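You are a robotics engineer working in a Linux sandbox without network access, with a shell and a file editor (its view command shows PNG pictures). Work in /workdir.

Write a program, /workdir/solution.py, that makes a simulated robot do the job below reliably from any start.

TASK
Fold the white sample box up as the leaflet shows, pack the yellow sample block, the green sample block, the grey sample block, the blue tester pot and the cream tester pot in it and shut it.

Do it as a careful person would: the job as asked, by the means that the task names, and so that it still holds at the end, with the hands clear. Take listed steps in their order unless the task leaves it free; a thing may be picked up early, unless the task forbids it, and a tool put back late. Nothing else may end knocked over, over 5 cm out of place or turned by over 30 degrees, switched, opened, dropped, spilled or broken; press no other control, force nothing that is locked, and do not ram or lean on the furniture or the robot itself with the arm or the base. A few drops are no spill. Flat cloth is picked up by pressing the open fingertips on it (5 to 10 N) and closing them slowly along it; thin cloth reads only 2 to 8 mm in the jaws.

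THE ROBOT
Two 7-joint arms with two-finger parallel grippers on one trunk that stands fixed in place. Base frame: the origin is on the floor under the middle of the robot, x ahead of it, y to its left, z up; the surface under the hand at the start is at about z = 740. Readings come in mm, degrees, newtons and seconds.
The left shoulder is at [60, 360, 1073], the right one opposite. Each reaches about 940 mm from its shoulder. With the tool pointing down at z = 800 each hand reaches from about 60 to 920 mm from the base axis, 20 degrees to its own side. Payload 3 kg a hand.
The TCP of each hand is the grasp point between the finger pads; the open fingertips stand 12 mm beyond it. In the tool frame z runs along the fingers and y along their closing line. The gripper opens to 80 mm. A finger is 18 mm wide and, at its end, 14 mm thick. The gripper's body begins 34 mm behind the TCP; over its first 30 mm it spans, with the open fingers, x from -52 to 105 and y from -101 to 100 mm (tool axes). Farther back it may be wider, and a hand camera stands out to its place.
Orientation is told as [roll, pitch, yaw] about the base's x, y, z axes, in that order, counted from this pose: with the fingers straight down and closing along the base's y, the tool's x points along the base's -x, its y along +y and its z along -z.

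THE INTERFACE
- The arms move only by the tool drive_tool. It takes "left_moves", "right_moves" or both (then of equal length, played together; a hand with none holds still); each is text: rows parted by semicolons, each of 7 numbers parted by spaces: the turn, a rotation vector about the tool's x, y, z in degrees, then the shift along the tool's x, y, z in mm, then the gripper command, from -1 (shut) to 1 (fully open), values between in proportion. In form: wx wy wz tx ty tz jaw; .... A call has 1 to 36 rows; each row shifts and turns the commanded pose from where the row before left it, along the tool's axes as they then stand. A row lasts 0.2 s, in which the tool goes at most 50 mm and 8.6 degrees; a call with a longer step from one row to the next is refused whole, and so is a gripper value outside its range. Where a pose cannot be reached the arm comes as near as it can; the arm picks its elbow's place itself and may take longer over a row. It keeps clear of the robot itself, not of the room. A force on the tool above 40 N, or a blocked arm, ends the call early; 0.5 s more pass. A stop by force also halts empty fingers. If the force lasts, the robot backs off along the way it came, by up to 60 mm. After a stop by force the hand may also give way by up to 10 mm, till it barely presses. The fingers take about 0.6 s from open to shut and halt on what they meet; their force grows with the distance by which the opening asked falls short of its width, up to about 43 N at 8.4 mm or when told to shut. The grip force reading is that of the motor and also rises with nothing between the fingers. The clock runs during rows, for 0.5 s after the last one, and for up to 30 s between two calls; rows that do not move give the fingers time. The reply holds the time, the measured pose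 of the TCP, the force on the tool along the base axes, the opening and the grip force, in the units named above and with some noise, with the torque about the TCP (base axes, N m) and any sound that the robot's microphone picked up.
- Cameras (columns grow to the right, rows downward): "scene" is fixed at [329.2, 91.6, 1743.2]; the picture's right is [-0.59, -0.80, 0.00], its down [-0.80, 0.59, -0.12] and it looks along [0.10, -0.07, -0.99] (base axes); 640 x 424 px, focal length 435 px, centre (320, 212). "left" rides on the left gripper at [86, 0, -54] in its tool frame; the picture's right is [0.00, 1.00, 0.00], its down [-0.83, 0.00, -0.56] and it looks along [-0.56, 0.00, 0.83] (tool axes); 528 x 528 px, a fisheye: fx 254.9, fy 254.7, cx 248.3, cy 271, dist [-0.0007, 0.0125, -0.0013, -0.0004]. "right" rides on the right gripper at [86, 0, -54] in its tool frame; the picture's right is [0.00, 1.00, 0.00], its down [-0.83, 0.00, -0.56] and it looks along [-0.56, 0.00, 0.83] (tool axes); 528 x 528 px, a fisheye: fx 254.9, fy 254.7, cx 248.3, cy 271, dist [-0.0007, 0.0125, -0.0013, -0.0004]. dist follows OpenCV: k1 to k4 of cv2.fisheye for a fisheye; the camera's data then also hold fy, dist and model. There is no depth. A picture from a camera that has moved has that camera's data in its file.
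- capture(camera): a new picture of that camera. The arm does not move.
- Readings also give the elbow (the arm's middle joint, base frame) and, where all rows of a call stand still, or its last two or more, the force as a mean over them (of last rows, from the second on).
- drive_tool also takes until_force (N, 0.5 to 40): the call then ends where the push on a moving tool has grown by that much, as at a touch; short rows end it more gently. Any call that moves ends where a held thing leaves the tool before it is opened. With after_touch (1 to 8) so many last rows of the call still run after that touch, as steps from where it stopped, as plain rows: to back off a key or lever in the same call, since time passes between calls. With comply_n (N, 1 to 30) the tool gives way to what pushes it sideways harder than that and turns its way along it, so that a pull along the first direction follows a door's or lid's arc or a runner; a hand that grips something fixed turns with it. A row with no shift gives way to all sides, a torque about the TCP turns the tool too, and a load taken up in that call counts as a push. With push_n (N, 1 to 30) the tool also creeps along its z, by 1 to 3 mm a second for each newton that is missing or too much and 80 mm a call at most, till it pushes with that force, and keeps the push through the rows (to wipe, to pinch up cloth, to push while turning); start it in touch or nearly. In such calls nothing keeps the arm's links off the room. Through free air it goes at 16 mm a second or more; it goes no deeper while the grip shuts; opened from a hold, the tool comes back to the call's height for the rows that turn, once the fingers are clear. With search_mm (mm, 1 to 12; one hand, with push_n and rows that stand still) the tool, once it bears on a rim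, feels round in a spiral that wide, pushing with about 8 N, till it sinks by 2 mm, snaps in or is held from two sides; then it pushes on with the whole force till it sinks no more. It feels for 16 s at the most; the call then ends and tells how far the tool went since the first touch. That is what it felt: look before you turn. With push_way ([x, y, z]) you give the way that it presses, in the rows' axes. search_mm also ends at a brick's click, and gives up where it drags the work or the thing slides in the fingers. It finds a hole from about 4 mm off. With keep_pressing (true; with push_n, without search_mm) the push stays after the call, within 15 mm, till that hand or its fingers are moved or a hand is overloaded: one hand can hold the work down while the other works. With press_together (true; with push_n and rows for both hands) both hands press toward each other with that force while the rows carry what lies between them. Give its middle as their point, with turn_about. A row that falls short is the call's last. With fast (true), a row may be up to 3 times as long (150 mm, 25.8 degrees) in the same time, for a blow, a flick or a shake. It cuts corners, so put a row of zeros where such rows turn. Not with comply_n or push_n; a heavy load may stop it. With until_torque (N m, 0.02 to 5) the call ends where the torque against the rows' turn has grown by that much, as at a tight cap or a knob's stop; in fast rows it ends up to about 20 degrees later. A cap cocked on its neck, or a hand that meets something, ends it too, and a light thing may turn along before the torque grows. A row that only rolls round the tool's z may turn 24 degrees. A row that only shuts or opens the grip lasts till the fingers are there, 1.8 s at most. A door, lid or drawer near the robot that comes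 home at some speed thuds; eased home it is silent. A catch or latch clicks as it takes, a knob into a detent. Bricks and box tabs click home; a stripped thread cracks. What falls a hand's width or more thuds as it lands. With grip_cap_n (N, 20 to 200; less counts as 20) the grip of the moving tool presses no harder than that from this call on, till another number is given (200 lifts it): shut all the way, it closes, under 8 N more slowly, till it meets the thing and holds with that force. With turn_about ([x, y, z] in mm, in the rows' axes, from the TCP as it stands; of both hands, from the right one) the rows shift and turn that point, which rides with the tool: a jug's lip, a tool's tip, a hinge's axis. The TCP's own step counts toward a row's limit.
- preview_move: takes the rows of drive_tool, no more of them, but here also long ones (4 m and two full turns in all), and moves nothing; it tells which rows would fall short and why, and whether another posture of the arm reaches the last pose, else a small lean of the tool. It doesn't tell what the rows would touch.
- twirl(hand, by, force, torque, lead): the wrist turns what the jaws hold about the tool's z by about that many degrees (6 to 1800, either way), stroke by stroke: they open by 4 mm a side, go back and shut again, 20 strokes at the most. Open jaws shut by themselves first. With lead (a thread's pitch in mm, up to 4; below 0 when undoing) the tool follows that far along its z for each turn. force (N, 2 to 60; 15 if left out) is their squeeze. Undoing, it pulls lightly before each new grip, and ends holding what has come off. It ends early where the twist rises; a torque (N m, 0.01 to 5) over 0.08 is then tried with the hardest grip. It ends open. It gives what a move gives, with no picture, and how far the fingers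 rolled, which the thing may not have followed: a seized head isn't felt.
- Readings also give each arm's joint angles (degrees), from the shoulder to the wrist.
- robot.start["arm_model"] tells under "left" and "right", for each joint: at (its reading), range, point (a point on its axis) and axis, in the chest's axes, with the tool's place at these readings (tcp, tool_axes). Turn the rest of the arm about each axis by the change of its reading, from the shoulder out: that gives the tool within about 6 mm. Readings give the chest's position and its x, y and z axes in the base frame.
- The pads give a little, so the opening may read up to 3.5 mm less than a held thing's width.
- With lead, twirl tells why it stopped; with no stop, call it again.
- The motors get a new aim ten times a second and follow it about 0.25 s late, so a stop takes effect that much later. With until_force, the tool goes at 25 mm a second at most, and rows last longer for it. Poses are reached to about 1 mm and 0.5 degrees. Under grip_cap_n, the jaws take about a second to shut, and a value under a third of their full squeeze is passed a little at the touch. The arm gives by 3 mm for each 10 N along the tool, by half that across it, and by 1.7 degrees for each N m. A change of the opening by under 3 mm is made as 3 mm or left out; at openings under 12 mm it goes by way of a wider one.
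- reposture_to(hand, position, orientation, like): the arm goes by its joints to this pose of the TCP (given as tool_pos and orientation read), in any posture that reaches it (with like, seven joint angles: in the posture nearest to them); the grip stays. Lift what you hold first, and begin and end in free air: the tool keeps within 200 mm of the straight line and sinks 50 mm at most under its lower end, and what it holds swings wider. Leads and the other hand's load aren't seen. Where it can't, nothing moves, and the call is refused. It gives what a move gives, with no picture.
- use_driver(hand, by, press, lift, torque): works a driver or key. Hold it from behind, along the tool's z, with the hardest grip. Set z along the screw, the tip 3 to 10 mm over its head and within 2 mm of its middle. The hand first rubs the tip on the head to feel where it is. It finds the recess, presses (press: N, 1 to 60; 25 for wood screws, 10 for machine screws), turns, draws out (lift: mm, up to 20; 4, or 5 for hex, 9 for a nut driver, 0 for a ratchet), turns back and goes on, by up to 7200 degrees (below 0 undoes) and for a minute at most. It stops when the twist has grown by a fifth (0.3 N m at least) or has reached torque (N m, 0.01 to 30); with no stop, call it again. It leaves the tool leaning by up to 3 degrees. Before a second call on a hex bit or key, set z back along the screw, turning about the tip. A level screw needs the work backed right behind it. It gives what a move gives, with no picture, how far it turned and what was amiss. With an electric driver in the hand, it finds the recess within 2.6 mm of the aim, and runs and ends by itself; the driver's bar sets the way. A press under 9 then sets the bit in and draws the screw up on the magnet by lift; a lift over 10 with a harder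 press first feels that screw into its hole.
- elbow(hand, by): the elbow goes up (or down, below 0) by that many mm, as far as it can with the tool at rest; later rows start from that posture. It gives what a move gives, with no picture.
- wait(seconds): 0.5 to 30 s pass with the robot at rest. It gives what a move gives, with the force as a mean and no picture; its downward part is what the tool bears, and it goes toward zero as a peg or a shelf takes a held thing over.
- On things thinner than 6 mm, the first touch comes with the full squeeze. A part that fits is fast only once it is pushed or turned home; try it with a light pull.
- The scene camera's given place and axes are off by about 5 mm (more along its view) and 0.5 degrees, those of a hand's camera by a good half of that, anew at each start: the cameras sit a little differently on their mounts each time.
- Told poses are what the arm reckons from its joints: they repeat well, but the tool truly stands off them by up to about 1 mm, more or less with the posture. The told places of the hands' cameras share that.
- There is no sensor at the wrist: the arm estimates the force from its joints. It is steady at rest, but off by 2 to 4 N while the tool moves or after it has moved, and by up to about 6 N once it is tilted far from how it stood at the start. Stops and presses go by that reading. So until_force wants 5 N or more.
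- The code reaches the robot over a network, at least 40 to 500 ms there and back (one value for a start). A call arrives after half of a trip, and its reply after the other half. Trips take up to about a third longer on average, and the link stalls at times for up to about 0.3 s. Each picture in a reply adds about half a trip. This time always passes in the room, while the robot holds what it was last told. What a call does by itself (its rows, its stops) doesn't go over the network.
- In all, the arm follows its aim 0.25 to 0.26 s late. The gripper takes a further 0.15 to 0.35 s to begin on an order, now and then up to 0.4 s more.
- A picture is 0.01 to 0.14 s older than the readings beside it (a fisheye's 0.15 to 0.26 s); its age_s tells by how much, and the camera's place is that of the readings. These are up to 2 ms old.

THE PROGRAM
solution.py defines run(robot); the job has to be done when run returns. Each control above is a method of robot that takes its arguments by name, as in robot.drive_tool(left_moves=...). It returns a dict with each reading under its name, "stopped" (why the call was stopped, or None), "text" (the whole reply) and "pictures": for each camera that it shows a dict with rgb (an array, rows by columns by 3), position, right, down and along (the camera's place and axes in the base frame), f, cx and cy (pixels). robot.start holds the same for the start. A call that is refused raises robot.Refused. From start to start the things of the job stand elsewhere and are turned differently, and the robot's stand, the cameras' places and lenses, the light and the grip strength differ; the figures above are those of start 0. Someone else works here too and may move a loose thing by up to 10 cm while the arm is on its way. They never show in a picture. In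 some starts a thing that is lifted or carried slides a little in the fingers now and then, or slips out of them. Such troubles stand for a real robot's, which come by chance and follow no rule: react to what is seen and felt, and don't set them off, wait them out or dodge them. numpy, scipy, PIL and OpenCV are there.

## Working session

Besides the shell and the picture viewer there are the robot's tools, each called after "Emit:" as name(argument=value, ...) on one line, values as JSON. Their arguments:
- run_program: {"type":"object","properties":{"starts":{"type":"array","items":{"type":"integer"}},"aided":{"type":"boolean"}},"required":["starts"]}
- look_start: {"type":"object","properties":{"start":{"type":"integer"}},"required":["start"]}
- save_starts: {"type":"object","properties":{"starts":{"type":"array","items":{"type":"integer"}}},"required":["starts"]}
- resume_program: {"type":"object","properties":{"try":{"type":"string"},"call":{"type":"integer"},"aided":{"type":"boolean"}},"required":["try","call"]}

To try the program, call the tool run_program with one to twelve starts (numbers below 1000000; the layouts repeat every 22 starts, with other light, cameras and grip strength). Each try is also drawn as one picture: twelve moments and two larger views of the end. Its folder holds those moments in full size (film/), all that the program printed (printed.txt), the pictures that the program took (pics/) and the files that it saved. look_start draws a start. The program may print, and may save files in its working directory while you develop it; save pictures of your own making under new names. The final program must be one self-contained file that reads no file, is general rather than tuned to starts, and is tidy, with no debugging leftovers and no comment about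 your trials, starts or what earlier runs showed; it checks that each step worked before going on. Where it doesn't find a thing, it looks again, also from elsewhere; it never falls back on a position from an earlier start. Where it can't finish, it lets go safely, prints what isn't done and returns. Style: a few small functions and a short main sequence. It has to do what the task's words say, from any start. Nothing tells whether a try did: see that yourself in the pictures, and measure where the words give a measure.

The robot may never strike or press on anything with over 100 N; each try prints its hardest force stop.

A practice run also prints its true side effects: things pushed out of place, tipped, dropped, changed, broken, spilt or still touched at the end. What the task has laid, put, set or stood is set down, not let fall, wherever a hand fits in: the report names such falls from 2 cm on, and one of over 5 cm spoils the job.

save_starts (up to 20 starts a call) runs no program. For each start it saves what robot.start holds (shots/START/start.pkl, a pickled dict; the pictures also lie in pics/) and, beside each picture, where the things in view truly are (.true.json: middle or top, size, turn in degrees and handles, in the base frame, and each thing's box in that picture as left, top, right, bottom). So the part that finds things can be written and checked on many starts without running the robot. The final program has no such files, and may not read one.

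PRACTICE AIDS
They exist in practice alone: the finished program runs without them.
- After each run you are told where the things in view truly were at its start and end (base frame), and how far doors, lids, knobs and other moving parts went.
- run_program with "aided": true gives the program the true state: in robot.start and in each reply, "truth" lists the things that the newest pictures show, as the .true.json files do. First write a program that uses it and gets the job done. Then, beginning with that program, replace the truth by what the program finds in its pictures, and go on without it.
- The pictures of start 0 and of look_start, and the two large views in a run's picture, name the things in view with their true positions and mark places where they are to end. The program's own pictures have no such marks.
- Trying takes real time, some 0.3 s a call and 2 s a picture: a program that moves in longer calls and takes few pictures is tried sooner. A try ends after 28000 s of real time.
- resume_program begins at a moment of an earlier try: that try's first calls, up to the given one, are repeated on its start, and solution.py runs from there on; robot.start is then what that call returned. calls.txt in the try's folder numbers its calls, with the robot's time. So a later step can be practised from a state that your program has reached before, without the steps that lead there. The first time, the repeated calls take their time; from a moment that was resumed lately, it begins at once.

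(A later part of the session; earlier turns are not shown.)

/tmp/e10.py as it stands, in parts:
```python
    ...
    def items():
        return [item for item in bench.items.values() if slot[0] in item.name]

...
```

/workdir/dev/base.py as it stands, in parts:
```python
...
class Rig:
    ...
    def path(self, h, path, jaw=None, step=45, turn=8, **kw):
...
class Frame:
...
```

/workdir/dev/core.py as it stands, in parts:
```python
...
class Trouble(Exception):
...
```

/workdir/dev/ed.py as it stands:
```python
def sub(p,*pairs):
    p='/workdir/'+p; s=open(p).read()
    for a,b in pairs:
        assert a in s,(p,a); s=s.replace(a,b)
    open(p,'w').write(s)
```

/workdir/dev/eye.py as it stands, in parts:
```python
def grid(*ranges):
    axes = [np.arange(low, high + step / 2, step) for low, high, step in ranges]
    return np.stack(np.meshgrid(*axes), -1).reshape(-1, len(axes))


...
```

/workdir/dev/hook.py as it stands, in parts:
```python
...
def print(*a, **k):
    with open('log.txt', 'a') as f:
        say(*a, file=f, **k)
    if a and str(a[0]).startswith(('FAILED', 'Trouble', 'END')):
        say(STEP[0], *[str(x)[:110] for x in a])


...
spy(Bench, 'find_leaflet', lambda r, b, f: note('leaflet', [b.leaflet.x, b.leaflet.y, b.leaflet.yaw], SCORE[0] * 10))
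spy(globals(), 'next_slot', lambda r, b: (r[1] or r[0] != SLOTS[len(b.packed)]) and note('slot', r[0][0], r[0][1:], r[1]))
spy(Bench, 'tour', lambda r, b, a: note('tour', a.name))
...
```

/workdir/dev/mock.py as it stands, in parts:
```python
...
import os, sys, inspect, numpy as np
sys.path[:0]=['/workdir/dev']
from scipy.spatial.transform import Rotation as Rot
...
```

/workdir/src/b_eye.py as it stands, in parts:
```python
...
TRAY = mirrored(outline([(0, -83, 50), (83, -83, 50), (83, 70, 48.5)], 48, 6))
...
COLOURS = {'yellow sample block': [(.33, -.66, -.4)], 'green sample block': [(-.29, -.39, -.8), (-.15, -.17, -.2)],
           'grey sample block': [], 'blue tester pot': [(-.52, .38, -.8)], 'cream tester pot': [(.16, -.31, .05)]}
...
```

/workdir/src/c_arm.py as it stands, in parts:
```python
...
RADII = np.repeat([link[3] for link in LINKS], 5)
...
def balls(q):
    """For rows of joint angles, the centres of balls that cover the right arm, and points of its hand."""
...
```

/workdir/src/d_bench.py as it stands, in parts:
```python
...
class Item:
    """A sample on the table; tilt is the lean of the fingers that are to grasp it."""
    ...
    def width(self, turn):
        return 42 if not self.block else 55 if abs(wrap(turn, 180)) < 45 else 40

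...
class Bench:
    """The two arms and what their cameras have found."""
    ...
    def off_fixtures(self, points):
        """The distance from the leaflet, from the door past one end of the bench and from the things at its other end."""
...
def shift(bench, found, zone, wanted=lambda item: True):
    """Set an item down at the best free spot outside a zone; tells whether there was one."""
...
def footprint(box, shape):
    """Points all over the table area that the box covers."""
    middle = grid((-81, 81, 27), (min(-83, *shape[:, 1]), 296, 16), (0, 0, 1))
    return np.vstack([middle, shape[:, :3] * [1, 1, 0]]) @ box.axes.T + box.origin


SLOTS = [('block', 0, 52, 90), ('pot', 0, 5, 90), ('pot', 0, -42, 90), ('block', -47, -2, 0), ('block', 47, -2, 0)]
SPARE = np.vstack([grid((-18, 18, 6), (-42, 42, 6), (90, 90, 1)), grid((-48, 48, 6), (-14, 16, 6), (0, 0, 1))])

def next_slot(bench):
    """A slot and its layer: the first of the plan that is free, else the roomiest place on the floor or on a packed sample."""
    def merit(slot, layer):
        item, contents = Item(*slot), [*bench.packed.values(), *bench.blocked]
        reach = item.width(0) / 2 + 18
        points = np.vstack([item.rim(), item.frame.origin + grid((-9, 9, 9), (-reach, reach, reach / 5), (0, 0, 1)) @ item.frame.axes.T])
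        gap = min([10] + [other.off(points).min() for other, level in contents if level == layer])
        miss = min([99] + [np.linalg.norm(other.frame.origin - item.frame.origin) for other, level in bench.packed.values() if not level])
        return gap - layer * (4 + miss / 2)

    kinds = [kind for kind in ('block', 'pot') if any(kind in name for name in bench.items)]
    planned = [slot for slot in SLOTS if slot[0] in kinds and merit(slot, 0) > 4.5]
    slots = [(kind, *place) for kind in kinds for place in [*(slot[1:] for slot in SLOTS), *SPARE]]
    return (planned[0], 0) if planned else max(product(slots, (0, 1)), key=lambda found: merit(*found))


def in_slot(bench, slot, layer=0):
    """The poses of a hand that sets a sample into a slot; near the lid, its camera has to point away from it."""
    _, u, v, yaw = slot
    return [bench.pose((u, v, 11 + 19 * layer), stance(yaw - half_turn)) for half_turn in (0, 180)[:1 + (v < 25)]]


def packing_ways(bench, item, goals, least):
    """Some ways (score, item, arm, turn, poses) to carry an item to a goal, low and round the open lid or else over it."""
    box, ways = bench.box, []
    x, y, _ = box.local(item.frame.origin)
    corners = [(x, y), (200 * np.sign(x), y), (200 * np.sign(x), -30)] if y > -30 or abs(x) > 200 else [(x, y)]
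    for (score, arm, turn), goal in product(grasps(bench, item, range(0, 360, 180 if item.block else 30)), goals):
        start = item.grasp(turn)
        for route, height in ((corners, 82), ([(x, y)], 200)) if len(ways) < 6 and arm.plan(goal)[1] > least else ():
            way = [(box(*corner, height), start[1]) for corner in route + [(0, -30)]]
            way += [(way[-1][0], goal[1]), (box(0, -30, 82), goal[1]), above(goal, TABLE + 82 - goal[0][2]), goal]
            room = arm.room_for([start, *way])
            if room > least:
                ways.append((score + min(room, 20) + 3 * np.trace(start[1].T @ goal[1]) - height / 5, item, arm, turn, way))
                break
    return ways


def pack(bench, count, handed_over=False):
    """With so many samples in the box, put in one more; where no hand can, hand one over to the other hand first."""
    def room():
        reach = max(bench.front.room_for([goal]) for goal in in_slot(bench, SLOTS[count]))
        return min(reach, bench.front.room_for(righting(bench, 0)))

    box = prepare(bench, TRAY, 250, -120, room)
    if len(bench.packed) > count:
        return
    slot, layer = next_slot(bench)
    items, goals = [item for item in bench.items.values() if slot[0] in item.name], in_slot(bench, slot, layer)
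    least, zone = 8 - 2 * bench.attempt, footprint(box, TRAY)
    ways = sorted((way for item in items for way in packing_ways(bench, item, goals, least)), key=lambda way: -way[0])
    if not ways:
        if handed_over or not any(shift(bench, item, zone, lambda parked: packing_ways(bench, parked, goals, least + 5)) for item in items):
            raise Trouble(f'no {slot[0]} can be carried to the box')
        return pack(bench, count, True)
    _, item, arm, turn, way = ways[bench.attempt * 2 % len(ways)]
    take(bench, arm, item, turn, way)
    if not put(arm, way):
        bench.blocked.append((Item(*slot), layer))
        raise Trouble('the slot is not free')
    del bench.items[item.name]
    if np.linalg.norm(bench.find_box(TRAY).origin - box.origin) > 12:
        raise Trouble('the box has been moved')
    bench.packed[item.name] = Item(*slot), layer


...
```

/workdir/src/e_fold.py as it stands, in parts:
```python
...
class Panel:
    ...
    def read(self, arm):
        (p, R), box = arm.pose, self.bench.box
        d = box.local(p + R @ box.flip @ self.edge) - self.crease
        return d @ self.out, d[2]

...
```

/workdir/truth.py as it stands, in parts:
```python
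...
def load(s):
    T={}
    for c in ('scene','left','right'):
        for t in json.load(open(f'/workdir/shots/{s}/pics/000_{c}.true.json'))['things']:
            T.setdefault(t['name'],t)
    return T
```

```bash
cd /workdir && cat > /tmp/c.py <<'EOF'
import glob,json,numpy as np
exec(''.join(open(f).read() for f in sorted(glob.glob('src/[a-e]_*.py'))))
np.set_printoptions(precision=0,suppress=True,linewidth=200)
M=np.diag([1,-1,1.])
def bench(run,step):
    st=[json.loads(l.split(' ',2)[2]) for l in open(run+'/states.txt') if l.startswith('STATE %d '%step)][-1]
    b=Bench.__new__(Bench); b.leaflet=Frame(*st['leaflet']); b.end=st['end']; print(st['leaflet'],st['end']); return b
b=bench('runs/091_start20',17)
l,h=(p[0]@M for p in balls(np.array([[-19, 26, 15, 133, -17, 24, -185.]])))
d=b.off_fixtures(l)-RADII; print(d); print(l[d.argmin()], b.off_fixtures(h).min(), h[b.off_fixtures(h).argmin()]); print(l[::5], l[4::5])
b=bench('runs/091_start3',18)
l,h=(p[0]@M for p in balls(np.array([[-42, 29, 57, 151, 32, 6, -108.]])))
r,g=(p[0] for p in balls(np.array([[-20, 44, 62, 124, -45, 29, -24.]])))
print((cdist(l,r)-RADII[:,None]-RADII).min(), (cdist(h,r)-RADII).min(), (cdist(g,l)-RADII).min(), cdist(h,g).min())
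print(b.off_fixtures(l)-RADII)
EOF
python3 /tmp/c.py; grep -n "shut\|== 18" runs/091_start3/calls.txt | head -3; sed -n '841,842p' runs/091_start3/calls.txt | cut -c1-200
```

```text
[445.81, 152.88, 92.52, 1] 496.0
[ 23.  51.  78. 105. 132.  99. 106. 114. 122. 120. 123. 113. 107. 101.  95. 110. 129. 148. 168. 187. 207. 194. 181. 169. 156. 109. 143. 140. 117.  95.]
[ 260.  463. 1316.] 108.44004692497433 [514. 372. 826.]
[[ 260.  463. 1316.]
 [ 370.  414. 1284.]
 [ 407.  361. 1174.]
 [ 487.  392.  998.]
 [ 575.  376. 1031.]
 [ 106.  376. 1172.]] [[ 271.  354. 1328.]
 [ 411.  406. 1183.]
 [ 470.  299.  998.]
 [ 574.  377.  996.]
 [ 572.  377.  921.]
 [ 212.  401. 1308.]]
[806.0, -43.06, -86.15, 1] 440.0
86.60838760753794 150.43882079603108 78.50723215594066 90.31288438112814
[365. 376. 388. 399. 410. 339. 315. 290. 266. 241. 264. 228. 207. 238. 227. 181. 177. 173. 165. 158. 145. 158. 154. 130. 117. 231. 266. 300. 335. 369.]
841 1724.7 s drive_tool
842 1726.2 s wait
```

```bash
cd /workdir && python3 - <<'EOF'
import json,glob
for s in (20,1,5,13,12):
    seen={}
    for f in glob.glob('shots/%d/pics/*.true.json'%s)+glob.glob('shots/%d/*.true.json'%s):
        d=json.load(open(f)); d=d if isinstance(d,list) else d.get('things',d)
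        for t in d:
            if 'door' in t['name'] or 'leaflet' in t['name']: seen[t['name']]={k:v for k,v in t.items() if k in('centre','size','yaw')}
    print(s,seen)
EOF
grep -c "arm was blocked" runs/0[789]*/log.txt | grep -v ":0"; grep -h "arm was blocked" runs/07[6-9]*/log.txt runs/0[89]*/log.txt | cut -c1-220
```

```text
20 {'leaflet': {'centre': [351.0, 144.0, 873.0], 'size': [420.0, 193.0, 265.0], 'yaw': 93.0}}
1 {'leaflet': {'centre': [356.0, 133.0, 873.0], 'size': [420.0, 193.0, 265.0], 'yaw': 85.0}}
5 {}
13 {'leaflet': {'centre': [349.0, 36.0, 873.0], 'size': [420.0, 193.0, 265.0], 'yaw': 92.0}}
12 {'leaflet': {'centre': [352.0, -15.0, 873.0], 'size': [420.0, 193.0, 265.0], 'yaw': 98.0}, 'utility room door lever': {'centre': [284.0, 491.0, 1021.0]}}
runs/075_start13/log.txt:1
runs/091_start20/log.txt:1
    !! call 945 ['take:683', 'g:1344'] stopped in row 2 (left hand): the arm was blocked; the commanded pose  [] [-19, 26, 15, 133, -17, 24, -185] [-55, 41, 83, 90, -40, 85, 30]
```

View /workdir/runs/091_start20/film.png

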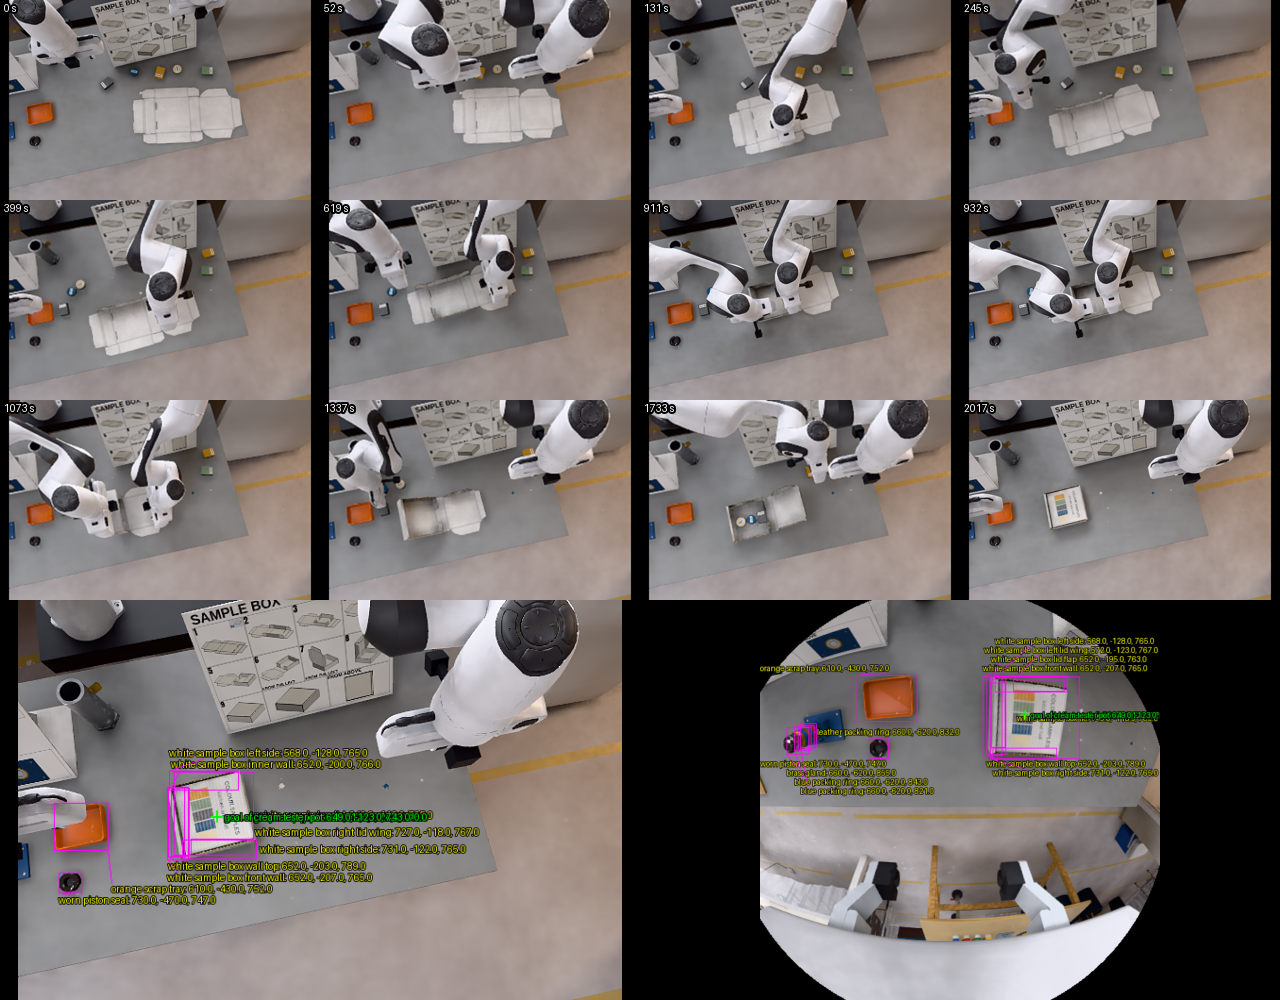

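```bash
cd /workdir && grep -h -B3 -A2 "arm was blocked" runs/075_start13/log.txt | cut -c1-250; grep -l "arm was blocked" runs/0[56]*/log.txt runs/0[56]*/printed.txt 2>/dev/null; tail -1 runs/075_start13/states.txt | cut -c1-120; python3 - <<'EOF'
import json,glob
for s in range(40):
    seen={}
    for f in glob.glob('/workdir/shots/%d/pics/*.true.json'%s):
        d=json.load(open(f)); d=d if isinstance(d,list) else d.get('things',d)
        for t in d:
            if 'door' in t['name'] or 'scrap' in t['name']: seen[t['name']]={k:v for k,v in t.items() if k in('centre','size','yaw')}
    if any('door' in k for k in seen) and s<22: print(s,seen)
EOF
```

```text
    took green sample block right 39.4 green(-0.2 -1.5 -0.9)
    call 151 box [721.2 -87.7   3.5] 4:0.05 4:0.93 104:0.05 104:0.93 8:0.88 120:0.87 (1.2 -0.7 -0.5)
    took cream tester pot left 40.6 cream(0.8 -0.7 -52.0)
    !! call 168 ['rest:438', 'rise:347'] stopped in row 4 (left hand): the arm was blocked (forearm on somethin [] [24, 18, -18, 121, 8, 43, -178] [116, -36, -101, 91, -36, 83, 18]
Trouble: the left arm was held up
    call 175 box [721.4 -87.7   3.5] 4:0.14 4:0.90 104:0.14 104:0.90 8:0.88 120:0.88 (1.4 -0.7 -0.5)
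STATE 19 {"call": 1077, "leaflet": [446.0, 42.25, 91.5, 1], "end": 392.0, "box": [642.8, -179.5, 1.13, 1], "upright": tr
0 {'utility room door lever': {'centre': [866.0, -491.0, 1021.0]}}
7 {'orange scrap tray': {'centre': [540.0, 580.0, 752.0], 'size': [110.0, 90.0, 25.0], 'yaw': -90.0}, 'utility room door lever': {'centre': [866.0, -491.0, 1021.0]}}
12 {'utility room door lever': {'centre': [284.0, 491.0, 1021.0]}}
```

```bash
cd /workdir && cat src/b_eye.py && cat dv && wc -l dev/dry2.py dev/mock.py
```

```text
# ---------------------------------------------------------------- seeing

def outline(corners, drop=0, spacing=12):
    """Rows of (x, y, z, normal x, normal y, height of the side face) along anticlockwise corners."""
    rows = []
    for a, b in zip(np.array(corners, float), np.array(corners[1:], float)):
        count = max(1, round(np.linalg.norm(b - a) / spacing))
        normal = np.cross(b - a, Z)[:2] / np.linalg.norm((b - a)[:2])
        rows += [(*(a + (b - a) * (k + .5) / count), *normal, drop) for k in range(count)]
    return np.array(rows)


def mirrored(*parts):
    half = np.vstack(parts)
    return np.vstack([half, half * [-1, 1, 1, -1, 1, 1]])


WINGS = mirrored(outline([(90, 142, 2), (101, 153, 2), (115.5, 177, 2), (115.5, 261, 2), (88, 270.5, 2)], 2, 6))
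FLAP = mirrored(outline([(69.5, 290, 2), (61.5, 320, 2), (0, 320, 2)], 2, 6))
BENT_FLAP = mirrored(outline([(69.5, 287, 8), (61.5, 307, 30), (0, 307, 30)], 0, 4))
FRONT = mirrored(outline([(0, -179.5, 3), (28, -179.5, 3)], 3, 6), outline([(28, -182, 3), (60, -182, 3)], 3, 6),
                 outline([(76, -179.5, 3), (77.5, -142, 3)], 3, 6))
SIDES = mirrored(outline([(126, -117, 3), (126, -80, 3), (128, -77, 3), (128, 77, 3), (126, 80, 3), (126, 113, 3)], 3, 6))
TRAY = mirrored(outline([(0, -83, 50), (83, -83, 50), (83, 70, 48.5)], 48, 6))
LID = np.vstack([WINGS, FLAP])
BLANK = np.vstack([LID, FRONT, SIDES])
LEAFLET = outline([(-210, 0, 0), (210, 0, 0)], 0, 6)
LABEL = mirrored(outline([(0, -22.5, 18), (15, -22.5, 18), (15, -9.5, 18), (0, -9.5, 18)], 0, 5))
BLOCK = np.vstack([mirrored(outline([(0, -27.5, 18), (20, -27.5, 18), (20, 27.5, 18), (0, 27.5, 18)], 18, 5)), LABEL * [1, 1, 1, -1, -1, 1]])
POT = mirrored(outline([(21 * cs(a)[1], -21 * cs(a)[0], 19) for a in range(0, 181, 18)], 8))
COLOURS = {'yellow sample block': [(.33, -.66, -.4)], 'green sample block': [(-.29, -.39, -.8), (-.15, -.17, -.2)],
           'grey sample block': [], 'blue tester pot': [(-.52, .38, -.8)], 'cream tester pot': [(.16, -.31, .05)]}


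class View:
    """A picture as log brightness and hue, with the table as its neutral grey."""

    def __init__(self, picture, mount=np.zeros(6)):
        self.lens = picture
        self.remount(mount)
        rgb = cv2.GaussianBlur(picture['rgb'].astype(np.float32), (0, 0), .7) + 3
        if picture.get('model') == 'fisheye':
            rows, columns = np.indices(rgb.shape[:2])
            rgb[(rows > 330) | (np.hypot(columns - picture['cx'], rows - picture['cy']) > 285)] = np.nan
        table = grid((350, 800, 15), (-320, 320, 15), (TABLE, TABLE, 1))
        rgb /= [np.nanmedian(self.sample(rgb[..., k] / rgb.mean(2), table)) for k in range(3)]
        chroma = (rgb[..., ::2] - rgb[..., 1:2]) / (rgb.mean(2, keepdims=True) + 10)
        self.bright = np.log(rgb.mean(2) / np.nanmedian(self.sample(rgb.mean(2), table)))
        self.hue = chroma / (np.linalg.norm(chroma, axis=2, keepdims=True) + .3)

    def remount(self, mount):
        """Correct the camera's told place by a shift (mm) and a turn (fifths of a degree)."""
        axes = np.array([self.lens[key] for key in ('right', 'down', 'along')]).T
        self.place, self.axes = self.lens['position'] + axes @ mount[:3], axes @ rot(mount[3:], .2)

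    def sample(self, image, points):
        lens = self.lens
        x, y, z = np.moveaxis((points - self.place) @ self.axes, -1, 0)
        r = np.hypot(x, y) + 1e-9
        t = np.minimum(np.arctan2(r, z), 1.5)
        t = t * np.polyval([*lens['dist'][::-1], 1], t * t) if lens.get('model') == 'fisheye' else np.tan(t)
        pixels = [lens['cy'] + lens.get('fy', lens['f']) * t * y / r, lens['cx'] + lens['f'] * t * x / r]
        return map_coordinates(image, pixels, order=1, cval=np.nan)

    def white(self):
        return self.bright / .35

    def card(self):
        """High on the card's white faces and on its brown cut edges."""
        return self.white() + self.hue @ [5, -5]

    def pale(self):
        """The brightness of whatever is grey, in warm light or in cold."""
        tint = cv2.GaussianBlur(self.hue, (3, 3), 1) @ [[4.8, .5], [1.4, -1.7]]
        return np.where(np.linalg.norm(tint, axis=2) < 1, self.bright / .7, np.nan)

    def like(self, colours):
        """High where the picture has one of the colours' hues and at least its brightness."""
        return 2 * np.exp(np.max([3 * np.minimum(0, self.bright - dimmest) - 2.5 * ((self.hue - hue) ** 2).sum(2) / np.dot(hue, hue)
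                                  for *hue, dimmest in colours], axis=0))

    def steps(self, image, shape, poses, reach):
        """For each pose (x, y, yaw) and outline point, how much the image falls from inside to outside."""
        c, s = cs(poses[:, 2:])
        edge, normal = (np.stack([c * x - s * y, s * x + c * y, 0 * c * x], -1) for x, y in (shape.T[:2], shape.T[3:5]))
        edge += (poses * [1, 1, 0])[:, None] + np.outer(TABLE + shape[:, 2], Z)
        seen_face = (((self.place - edge) * normal).sum(2) > 0) * shape[:, 5]
        outside = edge + reach * normal - seen_face[..., None] * Z
        return np.tanh(self.sample(image, edge - reach * normal) - self.sample(image, outside))


def fit(views, paint, shape, poses, step, finest=3.5, sense=np.array):
    """Beam search for the pose at which the outline parts the painted pictures best, and its score."""
    images = [paint(view) for view in views]
    around = grid(*[(-1, 1, 1)] * 3) * [1, 1, 114 / np.ptp(shape[:, :2], axis=0).max()]
    while True:
        points = shape[::1 + len(poses) * len(shape) // 2000000]
        steps = sense([view.steps(image, points, poses, max(step, finest)) for view, image in zip(views, images)])
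        steps = np.nansum(steps, 0) / np.maximum(np.isfinite(steps).sum(0), 1)
        scores = steps.mean(1) - steps.std(1) / 3
        if step < .2:
            return poses[scores.argmax()], scores.max()
        step /= 2
        best = poses[np.argsort(-scores)[:int(10 + 10 * step)]]
        poses = np.unique((best[:, None] + around * step).reshape(-1, 3).round(3), axis=0)


def calibrate(views, pose):
    """The error of a camera's mount that makes its views of the flat blank agree."""
    images = [view.white() for view in views]

    def misfit(guess, reach):
        for view in views:
            view.remount(guess[3:])
        at = (pose + guess[:3] * [1, 1, .2])[None]
        return .002 * guess[3:] @ guess[3:] - sum(np.nansum(view.steps(image, BLANK, at, reach)) for view, image in zip(views, images))

    guess = np.zeros(9)
    for reach in (6, 3, 2):
        guess = minimize(misfit, guess, (reach,), options={'eps': .02, 'maxiter': 60}).x
    return guess[3:]


#!/bin/bash
# mock with moves shown
V=1 ./dall "$@" >/dev/null; for s in "$@"; do cut -c1-${W:-330} /tmp/dry$s.txt | grep -v '^      q' | grep -v '^  [0-9]*:' | sed 's/  */ /g' | if [ -z "$M" ]; then grep -v -- '->'; else cat; fi; done
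   59 dev/dry2.py
  123 dev/mock.py
  182 total
```

```bash
cd /workdir && cat > /tmp/lay.py <<'EOF'
import numpy as np, itertools, sys
from scipy.optimize import minimize
def R(a): c,s=np.cos(np.radians(a)),np.sin(np.radians(a)); return np.array([[c,-s],[s,c]])
def rect(hx,hy,n=7):
    t=np.linspace(-1,1,n); return np.vstack([np.c_[t*hx,t*0+hy],np.c_[t*hx,t*0-hy],np.c_[t*0+hx,t*hy],np.c_[t*0-hx,t*hy]])
circ=21*np.array([[np.cos(a),np.sin(a)] for a in np.linspace(0,2*np.pi,24,endpoint=False)])
def off(k,p,pts):
    q=(pts-p[:2])@R(p[2])
    if k>2: return np.linalg.norm(q,axis=1)-21
    d=np.abs(q)-[20,27.5]; return np.linalg.norm(np.maximum(d,0),axis=1)+np.minimum(d.max(1),0)
def margins(P):
    m=[]
    for k,p in enumerate(P):
        w=27.5 if k<3 else 20.3
        T=lambda s:s@R(p[2]).T+p[:2]
        rim=T(rect(20,27.5) if k<3 else circ); tips=T(rect(9,w+17.5)); fl=T(rect(9,w+3.5+22.5)); body=T(rect(22,102))
        m+=[75.5-np.abs(rim[:,0]).max(),rim[:,1].min()+68.5,76.8-rim[:,1].max(),80-np.abs(fl[:,0]).max(),fl[:,1].min()+73.4,76.8-fl[:,1].max(),120-body[:,1].max()]
        for j in range(k): m+=[off(j,P[j],rim).min(),off(j,P[j],tips).min()]
    return np.array(m)
rng=np.random.default_rng(int(sys.argv[1])); res=[]
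for it in range(260):
    ang=np.r_[rng.choice([0,90],3),rng.choice([0,90,0,90,30,60,120,150],2)]
    x0=np.r_[rng.uniform(-50,50,10),0]
    f=lambda x:margins(np.c_[x[:10].reshape(5,2),ang])-x[10]
    r=minimize(lambda x:-x[10],x0,constraints={'type':'ineq','fun':f},method='SLSQP',options={'maxiter':40})
    P=np.c_[r.x[:10].reshape(5,2),ang]; res.append((margins(P).min(),P.round().astype(int).tolist()))
for m,P in sorted(res,reverse=True)[:7]: print(round(m,1),P)
EOF
(python3 /tmp/lay.py 1 > /tmp/l1.txt & python3 /tmp/lay.py 2 > /tmp/l2.txt; wait); cat /tmp/l1.txt /tmp/l2.txt | sort -rn
```

```text
1.7 [[-19, 13, 90], [54, 6, 0], [20, 55, 90], [-34, -41, 120], [22, -38, 60]]
-1.0 [[56, 19, 0], [-56, -21, 0], [-27, 58, 90], [-16, 1, 0], [11, -30, 150]]
-1.1 [[17, -9, 90], [26, 30, 90], [-28, 58, 90], [15, -49, 90], [-32, -28, 0]]
-1.3 [[57, -21, 0], [-34, -21, 0], [-28, 25, 90], [19, 10, 0], [37, 47, 60]]
-1.4 [[57, -3, 0], [-28, -28, 90], [18, -2, 0], [32, 48, 90], [-25, 42, 90]]
-1.7 [[45, -4, 0], [-28, -39, 90], [-28, 58, 90], [35, 44, 90], [3, -2, 30]]
-1.7 [[-35, 4, 0], [52, 3, 0], [28, 49, 90], [-35, 50, 90], [16, -29, 30]]
-1.7 [[-28, 42, 90], [11, -22, 0], [-28, -22, 0], [35, 38, 90], [50, -28, 0]]
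-1.9 [[3, 48, 90], [-28, -6, 90], [57, 13, 0], [18, -8, 0], [35, -44, 120]]
-2.2 [[22, 41, 90], [24, 3, 90], [-58, -22, 0], [-35, 48, 120], [-16, -25, 30]]
-2.2 [[-28, -51, 90], [20, -22, 0], [58, -21, 0], [-16, 23, 150], [-36, -12, 90]]
-2.7 [[38, -23, 0], [5, 60, 90], [28, 22, 90], [-19, -3, 0], [-50, -29, 0]]
-2.8 [[-29, 39, 90], [-29, -51, 90], [16, 21, 0], [23, -31, 150], [-36, -13, 90]]
-5.4 [[32, -15, 90], [-32, 47, 90], [-18, -39, 90], [-1, 14, 0], [35, 23, 60]]
```

```bash
cd /workdir && cat > /tmp/lay.py <<'EOF'
import numpy as np, itertools, sys
from scipy.optimize import differential_evolution as de
def rect(hx,hy,n=7):
    t=np.linspace(-1,1,n); return np.r_[t*hx+1j*hy,t*hx-1j*hy,hx+1j*t*hy,-hx+1j*t*hy]
circ=21*np.exp(2j*np.pi*np.arange(24)/24)
def off(k,c,r,pts):
    q=(pts-c)/r
    if k>2: return np.abs(q)-21
    a,b=np.abs(q.real)-20,np.abs(q.imag)-27.5; return np.hypot(np.maximum(a,0),np.maximum(b,0))+np.minimum(np.maximum(a,b),0)
def cost(x,ang):
    x=x.reshape(12,-1); C=(x[0:10:2]+1j*x[1:10:2])[...,None]; Rr=np.exp(1j*np.radians(np.vstack([np.array(ang)[:,None]+0*x[:3],x[10:]])))[...,None]
    m=[]
    for k in range(5):
        w=27.5 if k<3 else 20.3; T=lambda s:s*Rr[k]+C[k]
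        rim=T(rect(20,27.5) if k<3 else circ); tips=T(rect(9,w+17.5,11)); fl=T(rect(9,w+26,2)); body=T(rect(22,102,2))
        m+=[75.5-np.abs(rim.real).max(1),rim.imag.min(1)+68.5,76.8-rim.imag.max(1),80-np.abs(fl.real).max(1),fl.imag.min(1)+73.4,76.8-fl.imag.max(1),124-body.imag.max(1)]
        for j in range(k): m+=[off(j,C[j],Rr[j],rim).min(1),off(j,C[j],Rr[j],tips).min(1),np.abs(C[j]-C[k])[:,0]-40]
    m=np.array(m); return -m.min(0)+.05*np.maximum(0,6-m).sum(0)
for ang in [(0,0,0),(90,90,90),(0,0,90),(90,90,0),(90,0,0),(0,90,90)][int(sys.argv[1])::2]:
    out=[]
    for seed in range(4):
        r=de(cost,[(-56,56)]*10+[(0,180)]*2,args=(ang,),vectorized=True,updating='deferred',popsize=25,maxiter=500,seed=seed,polish=False,tol=0,mutation=(.3,.8),recombination=.9,strategy='randtobest1bin')
        out.append((round(-r.fun,1),r.x.round().astype(int).tolist()))
    print(ang,*sorted(out)[-1:],flush=True)
EOF
(timeout 550 python3 /tmp/lay.py 0 > /tmp/l1.txt & timeout 550 python3 /tmp/lay.py 1 > /tmp/l2.txt; wait); cat /tmp/l1.txt /tmp/l2.txt
```

```text
(0, 0, 0) (np.float64(4.2), [49, -15, 1, -14, -49, -15, -29, 38, 30, 43, 90, 62])
(0, 0, 90) (np.float64(4.3), [-49, -4, 51, 9, 20, -44, -29, 51, 5, 18, 90, 150])
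(90, 0, 0) (np.float64(3.2), [0, 23, 52, 16, -52, 16, 31, -37, -30, -41, 61, 67])
(90, 90, 90) (np.float64(4.4), [19, 50, 22, 4, 12, -42, -50, -22, -40, 24, 160, 36])
(90, 90, 0) (np.float64(4.1), [19, 7, 8, 52, -47, 17, -29, -36, 31, -38, 90, 119])
(0, 90, 90) (np.float64(4.5), [51, 16, -22, 52, 19, -41, -12, 6, -50, -21, 120, 13])
```

```bash
cd /workdir && cat > /tmp/e.py <<'EOF'
import sys,re; sys.path.insert(0,'/workdir/dev')
from ed import sub
sub('src/d_bench.py',
("SLOTS = [('block', 0, 52, 90), ('pot', 0, 5, 90), ('pot', 0, -42, 90), ('block', -47, -2, 0), ('block', 47, -2, 0)]",
 "SLOTS = [('block', -48, -14, 0), ('block', 0, -14, 0), ('block', 48, -14, 0), ('pot', -29, 41, 90), ('pot', 31, 44, 62)]"),
("def next_slot(bench):\n    \"\"\"A slot and its layer:", "def next_slot(bench, kind):\n    \"\"\"A slot for a block or a pot, and its layer:"),
("""    kinds = [kind for kind in ('block', 'pot') if any(kind in name for name in bench.items)]
    planned = [slot for slot in SLOTS if slot[0] in kinds and merit(slot, 0) > 4.5]
    slots = [(kind, *place) for kind in kinds for place in [*(slot[1:] for slot in SLOTS), *SPARE]]
""", """    planned = [slot for slot in SLOTS if slot[0] == kind and merit(slot, 0) > 3.5]
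    slots = [(kind, *place) for place in [*(slot[1:] for slot in SLOTS), *SPARE]]
"""),
("""    slot, layer = next_slot(bench)
    items, goals = [item for item in bench.items.values() if slot[0] in item.name], in_slot(bench, slot, layer)
    least, zone = 8 - 2 * bench.attempt, footprint(box, TRAY)
    ways = sorted((way for item in items for way in packing_ways(bench, item, goals, least)), key=lambda way: -way[0])
    if not ways:
        if handed_over or not any(shift(bench, item, zone, lambda parked: packing_ways(bench, parked, goals, least + 5)) for item in items):
            raise Trouble(f'no {slot[0]} can be carried to the box')
        return pack(bench, count, True)
    _, item, arm, turn, way = ways[bench.attempt * 2 % len(ways)]
""", """    waiting = [bench.items[name] for name in COLOURS if name in bench.items]
    item = waiting[max(0, bench.attempt - 2) % len(waiting)]
    slot, layer = next_slot(bench, item.name.split()[-1])
    goals, least = in_slot(bench, slot, layer), 8 - 2 * bench.attempt
    ways = sorted(packing_ways(bench, item, goals, least), key=lambda way: -way[0])
    if not ways:
        if handed_over or not shift(bench, item, footprint(box, TRAY), lambda parked: packing_ways(bench, parked, goals, least + 5)):
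            raise Trouble(f'the {item.name} cannot be carried to the box')
        return pack(bench, count, True)
    _, arm, turn, way = ways[bench.attempt % len(ways)]
"""),
("Some ways (score, item, arm, turn, poses)", "Some ways (score, arm, turn, poses)"),
("- height / 5, item, arm, turn, way))", "- height / 5, arm, turn, way))"),
("put in one more; where no hand can, hand one over to the other hand first.", "put in the next; where no hand can, set it down within better reach first."),
)
sub('dev/hook.py',("lambda r, b: (r[1] or r[0] != SLOTS","lambda r, b, *a: (r[1] or r[0] != SLOTS"))
EOF
python3 /tmp/e.py; cat dall; cat dev/dry2.py; cat > /tmp/c.py <<'EOF'
import glob,json,numpy as np
exec(''.join(open(f).read() for f in sorted(glob.glob('src/[a-e]_*.py'))))
class B: packed={}; blocked=[]
b=B()
for k,n in enumerate(COLOURS):
    s,l=next_slot(b,n.split()[-1]); it=Item(*s); reach=it.width(0)/2+18
    pts=np.vstack([it.rim(), it.frame.origin + grid((-9, 9, 9), (-reach, reach, reach / 5), (0, 0, 1)) @ it.frame.axes.T])
    print(s,l,[round(o.off(pts).min(),1) for o,_ in b.packed.values()]); b.packed[n]=it,l
EOF
python3 /tmp/c.py
```

```text
#!/bin/bash
# mock over layouts
echo "$@" | tr ' ' '\n' | OMP_NUM_THREADS=1 xargs -P2 -I{} sh -c 'timeout 900 python3 dev/dry2.py {} > /tmp/dry{}.txt 2>&1'
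for s in "$@"; do grep -v '^   ' /tmp/dry$s.txt | tail -${N:-5} | cut -c1-${W:-330}; grep '^   [0-9R]' /tmp/dry$s.txt | cut -c1-110 | head -${N:-5}; done
import os,sys,json,pickle,traceback; sys.path[:0]=['.','dev']
import glob,truth,numpy as np
from mock import Mock
LEAF=json.load(open('dev/leaf.json'))
def build():
    import os; G={'note':lambda *a:None,'peek':lambda *a:None,'YY':int(os.environ.get('YY',-160))}; exec(compile(''.join(open(f).read() for f in sorted(glob.glob('src/[a-e]_*.py'))),'sol','exec'),G); return G
def dry(s,verbose=False):
    G=build(); T=truth.load(s); st=pickle.load(open(f'shots/{s}/start.pkl','rb')); Frame=G['Frame']; L=Frame(*LEAF[str(s%22)])
    m=Mock(st['left_joint angles'],st['right_joint angles'],(L(0,96,0)[:2],L.yaw)); B=G['Bench']; A=G['Arm']; cnt={'shift':0,'slide':0,'carry_tray':0}
    name=['']
    m.tag=lambda:name[0]+'/'+[f.name for f in traceback.extract_stack() if f.filename=='sol' and f.name not in('move','go','grip','touch','rise','press','approach','<lambda>')][-1]
    m.door={12:392,13:442,5:492,1:542,20:542}.get(s%22,392); B.find_end=lambda b:b.__dict__.update(end=m.door-52); import why; why.install(G)
    A.look=lambda a:None; B.find_leaflet=lambda b,f:setattr(b,'leaflet',L)
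    import time
    def fb(b,shape): b.rest(); b.upright=shape is G['TRAY'] or bool(os.environ.get('UP') and int(name[0].split()[0])>8); return b.box
    B.check_gone=lambda *a:None; B.confirm=lambda *a:(0,0)
    B.find_box=fb; G['fit']=lambda *a:(np.array([*T['white sample box']['centre'][:2],T['white sample box']['yaw']]),1); G['calibrate']=lambda *a:0
    b=B(m); b.items={n:G['Item'](n,*T[n]['centre'][:2],T[n]['yaw']) for n in G['COLOURS']}; B.find_items=lambda b:None
    G['fit_item']=lambda v,n,*a:b.items.get(n)
    rd=G['Panel'].read; G['Panel'].read=lambda p,arm:(max(rd(p,arm)[0],p.width+1),0.)
    tk=G['take']; W=[3]
    def take(bench,arm,item,turn,way):
        if os.environ.get('V'): print(' ',name[0],item.name[:5],arm.name,turn,np.round([item.frame.x,item.frame.y,item.frame.yaw]),'->',way[-1][0].round())
        m.floor=item.width(turn); tk(bench,arm,item,turn,way)
    G['take']=take; pt=G['put']
    def put(arm,way):
        q0=arm.joints.round(); pl=[arm.plan(w) for w in way[-1:]]; r_=pt(arm,way); m.floor=3
        if os.environ.get('V'): print('      q',q0,arm.joints.round())
        return r_
    G['put']=put
    dt=m.drive_tool
    def drive(**k):
        if k.get('until_force')==8: k.pop('until_force')
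        dt2=dt(**k)
        if k.get('grip_cap_n')==200: dt2['text']='click'
        for h in m.w: dt2[h+'_gripper_width']=max(m.w[h],9 if k.get('grip_cap_n')==200 else m.floor)
        return dt2
    m.floor=3; m.drive_tool=drive
    bt=B.berth; log=[]
    def berth(self,shape,gap,y,room):
        import time; t=time.time(); rs=[]
        r=bt(self,shape,gap,y,lambda:(rs.append(room()),rs[-1])[1])
        log.append('%s:(%d,%d)%d/%d'%(name[0].split()[0],-L.local(r.origin)[1],r.y,max(-99,max(rs)),len(rs)))
        if os.environ.get('V'): print(' ',log[-1],'%.0fs'%(time.time()-t),flush=True)
        return r
    B.berth=berth
    for k in cnt:
        def w(*a,_f=G[k],_k=k): cnt[_k]+=1; return _f(*a)
        G[k]=w
    try:
        for i,(n,f,*a) in enumerate(G['steps']()[:int(os.environ.get('LAST',99))+1]): name[0]='%d %s'%(i,f.__name__); t0=time.time(); f(b,*a); log.append('[%ds]'%(time.time()-t0)) if time.time()-t0>25 else 0
        b.rest(); r='ok'
    except G['Trouble'] as e:
        if 'carried' in str(e):
            for it in b.items.values():
                print(it.name,[(t,round(b.room(it,t)),[round(max(-99,x.plan(it.grasp(t))[1])) for x in b.arms]) for t in range(0,360,90)],[(round(s_),x.name,t) for s_,x,t in G['grasps'](b,it,range(0,360,30))])
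        r='TROUBLE %s %s'%(name[0],e); print({n[:5]:np.round([i.frame.x,i.frame.y,i.frame.yaw]).tolist() for n,i in b.items.items()},b.box.origin)
    print(*log); print(s,'side',b.box.side,'leaf',LEAF[str(s%22)],r,cnt); m.report(); sys.stdout.flush()
for s in map(int,sys.argv[1:]): dry(s)
('block', -48, -14, 0) 0 []
('block', 0, -14, 0) 0 [np.float64(8.0)]
('block', 48, -14, 0) 0 [np.float64(56.0), np.float64(8.0)]
('pot', -29, 41, 90) 0 [np.float64(7.0), np.float64(9.0), np.float64(25.8)]
('pot', 31, 44, 62) 0 [np.float64(45.6), np.float64(11.7), np.float64(4.2), np.float64(4.2)]
```

```bash
cd /workdir && sed -i "s/('pot', 31, 44, 62)/('pot', 31, 45, 62)/" src/d_bench.py
(N=0 ./dall $(seq 0 21) > /dev/null; for s in $(seq 0 21); do grep -E "side|Error" /tmp/dry$s.txt | sed -E 's/leaf \[[^]]*\]//' | cut -c1-150; grep -oE "1[3-7]:\([-0-9,]*\)[-0-9]*/[0-9]*" /tmp/dry$s.txt | tr '\n' ' '; echo; done) > /tmp/mock_all.txt 2>&1; cat /tmp/mock_all.txt
```

```text
0 side 1  ok {'shift': 5, 'slide': 2, 'carry_tray': 2}
   1 fold_side/put | lim 3 r2@rd19;
   1 fold_side/let_go | lim 3 l1@ld35;
   1 fold_side/slide | lim 0 l1@ld11;
13:(259,-120)31/1 14:(259,-120)31/1 14:(259,-120)31/1 15:(259,-120)31/1 15:(259,-120)31/1 16:(259,-120)31/1 17:(259,-120)31/1 
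1 side -1  TROUBLE 1 fold_side the right arm has no room {'shift': 1, 'slide': 1, 'carry_tray': 0}

2 side -1  ok {'shift': 5, 'slide': 2, 'carry_tray': 2}
13:(259,120)31/1 14:(259,120)31/1 14:(259,120)31/1 15:(259,120)31/1 16:(259,120)31/1 17:(259,120)31/1 
3 side -1  ok {'shift': 4, 'slide': 2, 'carry_tray': 2}
13:(329,120)34/1 13:(329,120)34/1 14:(329,120)34/1 15:(329,120)34/1 15:(329,120)34/1 16:(329,120)34/1 17:(329,120)34/1 
4 side 1  ok {'shift': 2, 'slide': 1, 'carry_tray': 2}
13:(259,-120)29/1 14:(259,-120)29/1 14:(259,-120)29/1 15:(259,-120)29/1 15:(259,-120)29/1 16:(259,-120)29/1 17:(259,-120)29/1 
5 side 1  ok {'shift': 11, 'slide': 9, 'carry_tray': 3}
13:(247,-151)43/1 14:(247,-151)39/1 15:(247,-151)23/1 15:(247,-151)23/1 16:(247,-151)37/1 17:(247,-151)37/1 
6 side -1  ok {'shift': 6, 'slide': 2, 'carry_tray': 2}
13:(326,120)43/1 14:(326,120)43/1 14:(326,120)43/1 15:(326,120)43/1 15:(326,120)43/1 16:(326,120)43/1 17:(326,120)43/1 17:(326,120)43/1 
7 side -1  ok {'shift': 3, 'slide': 2, 'carry_tray': 2}
13:(259,120)30/1 14:(259,120)30/1 15:(259,120)30/1 16:(259,120)30/1 17:(259,120)30/1 
8 side -1  ok {'shift': 5, 'slide': 2, 'carry_tray': 2}
   1 fold_side/slide | lim 0 r1@rd13;
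13:(330,120)37/1 14:(330,120)37/1 14:(330,120)37/1 15:(330,120)37/1 15:(330,120)37/1 16:(330,120)37/1 17:(330,120)37/1 
9 side 1  ok {'shift': 4, 'slide': 2, 'carry_tray': 2}
   1 fold_side/let_go | lim 3 l1@ld35;
   1 fold_side/slide | lim 0 l1@ld11;
13:(259,-120)33/1 14:(259,-120)33/1 14:(259,-120)33/1 15:(259,-120)33/1 16:(259,-120)33/1 17:(259,-120)33/1 
10 side -1  ok {'shift': 2, 'slide': 2, 'carry_tray': 2}
13:(259,120)34/1 14:(259,120)34/1 15:(259,120)34/1 16:(259,120)34/1 17:(259,120)34/1 
11 side -1  ok {'shift': 4, 'slide': 2, 'carry_tray': 2}
13:(282,120)34/1 14:(282,120)34/1 15:(282,120)34/1 15:(282,120)34/1 16:(282,120)34/1 17:(282,120)34/1 
12 side 1  ok {'shift': 11, 'slide': 8, 'carry_tray': 3}
13:(247,-211)57/1 13:(247,-211)57/1 14:(247,-211)48/1 14:(247,-211)48/1 15:(247,-211)57/1 15:(247,-211)57/1 16:(247,-211)40/1 17:(247,-211)57/1 17:(247,-211)57/1 
13 side 1  ok {'shift': 8, 'slide': 6, 'carry_tray': 3}
   1 fold_side/rest | door 7 l@ld189;
   12 set_upright/let_go | side -1 r@rd63;
   12 set_upright/carry_tray | side -13 r@rd42;
13:(249,-181)59/1 14:(249,-181)39/1 15:(249,-181)42/1 15:(249,-181)42/1 16:(249,-181)44/1 16:(249,-181)44/1 17:(249,-181)35/1 17:(249,-181)35/1 
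14 side -1  ok {'shift': 3, 'slide': 2, 'carry_tray': 2}
   1 fold_side/scoop | lim 0 l1@ld19;
   1 fold_side/overbend | lim 0 l1@ld16;
13:(259,120)31/1 14:(259,120)31/1 15:(259,120)31/1 15:(259,120)31/1 16:(259,120)31/1 17:(259,120)31/1 
15 side -1  ok {'shift': 4, 'slide': 2, 'carry_tray': 2}
   1 fold_side/let_go | lim 4 r1@rd35;
   1 fold_side/slide | lim 2 r1@rd11;
13:(329,120)38/1 14:(329,120)38/1 15:(329,120)38/1 15:(329,120)38/1 16:(329,120)38/1 17:(329,120)38/1 
16 side -1  ok {'shift': 2, 'slide': 2, 'carry_tray': 2}
13:(272,120)32/1 14:(272,120)32/1 14:(272,120)32/1 15:(272,120)32/1 16:(272,120)32/1 17:(272,120)32/1 
17 side -1  ok {'shift': 4, 'slide': 2, 'carry_tray': 2}
13:(288,120)33/1 13:(288,120)33/1 14:(288,120)33/1 15:(288,120)33/1 15:(288,120)33/1 16:(288,120)33/1 17:(288,120)33/1 
18 side -1  ok {'shift': 2, 'slide': 2, 'carry_tray': 2}
13:(258,120)33/1 14:(258,120)33/1 15:(258,120)33/1 16:(258,120)33/1 17:(258,120)33/1 
19 side 1  ok {'shift': 4, 'slide': 2, 'carry_tray': 2}
13:(269,-120)34/1 14:(269,-120)34/1 15:(269,-120)34/1 15:(269,-120)34/1 16:(269,-120)34/1 17:(269,-120)34/1 
20 side 1  ok {'shift': 7, 'slide': 7, 'carry_tray': 3}
   18 shut/rest | side 2 r@rd126;
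13:(249,-121)50/1 13:(249,-121)50/1 14:(249,-121)45/1 14:(249,-121)45/1 15:(249,-121)32/1 16:(249,-121)36/1 17:(249,-121)30/1 17:(249,-121)30/1 
21 side -1  ok {'shift': 5, 'slide': 2, 'carry_tray': 2}
   1 fold_side/put | leaf 9 lbody@ld65;
   1 fold_side/let_go | lim 4 r1@rd35;
   1 fold_side/slide | lim 0 r1@rd19;
13:(258,120)31/1 14:(258,120)31/1 15:(258,120)31/1 16:(258,120)31/1 17:(258,120)31/1 
```

```bash
cd /workdir && sed -i "/^    note('scoop'/d" src/e_fold.py && ./mk final && python3 -m pyflakes solution.py 2>&1 | head; grep -n "note(\|peek(" solution.py; ./mk
```

```text
python3.13: No module named pyflakes
```

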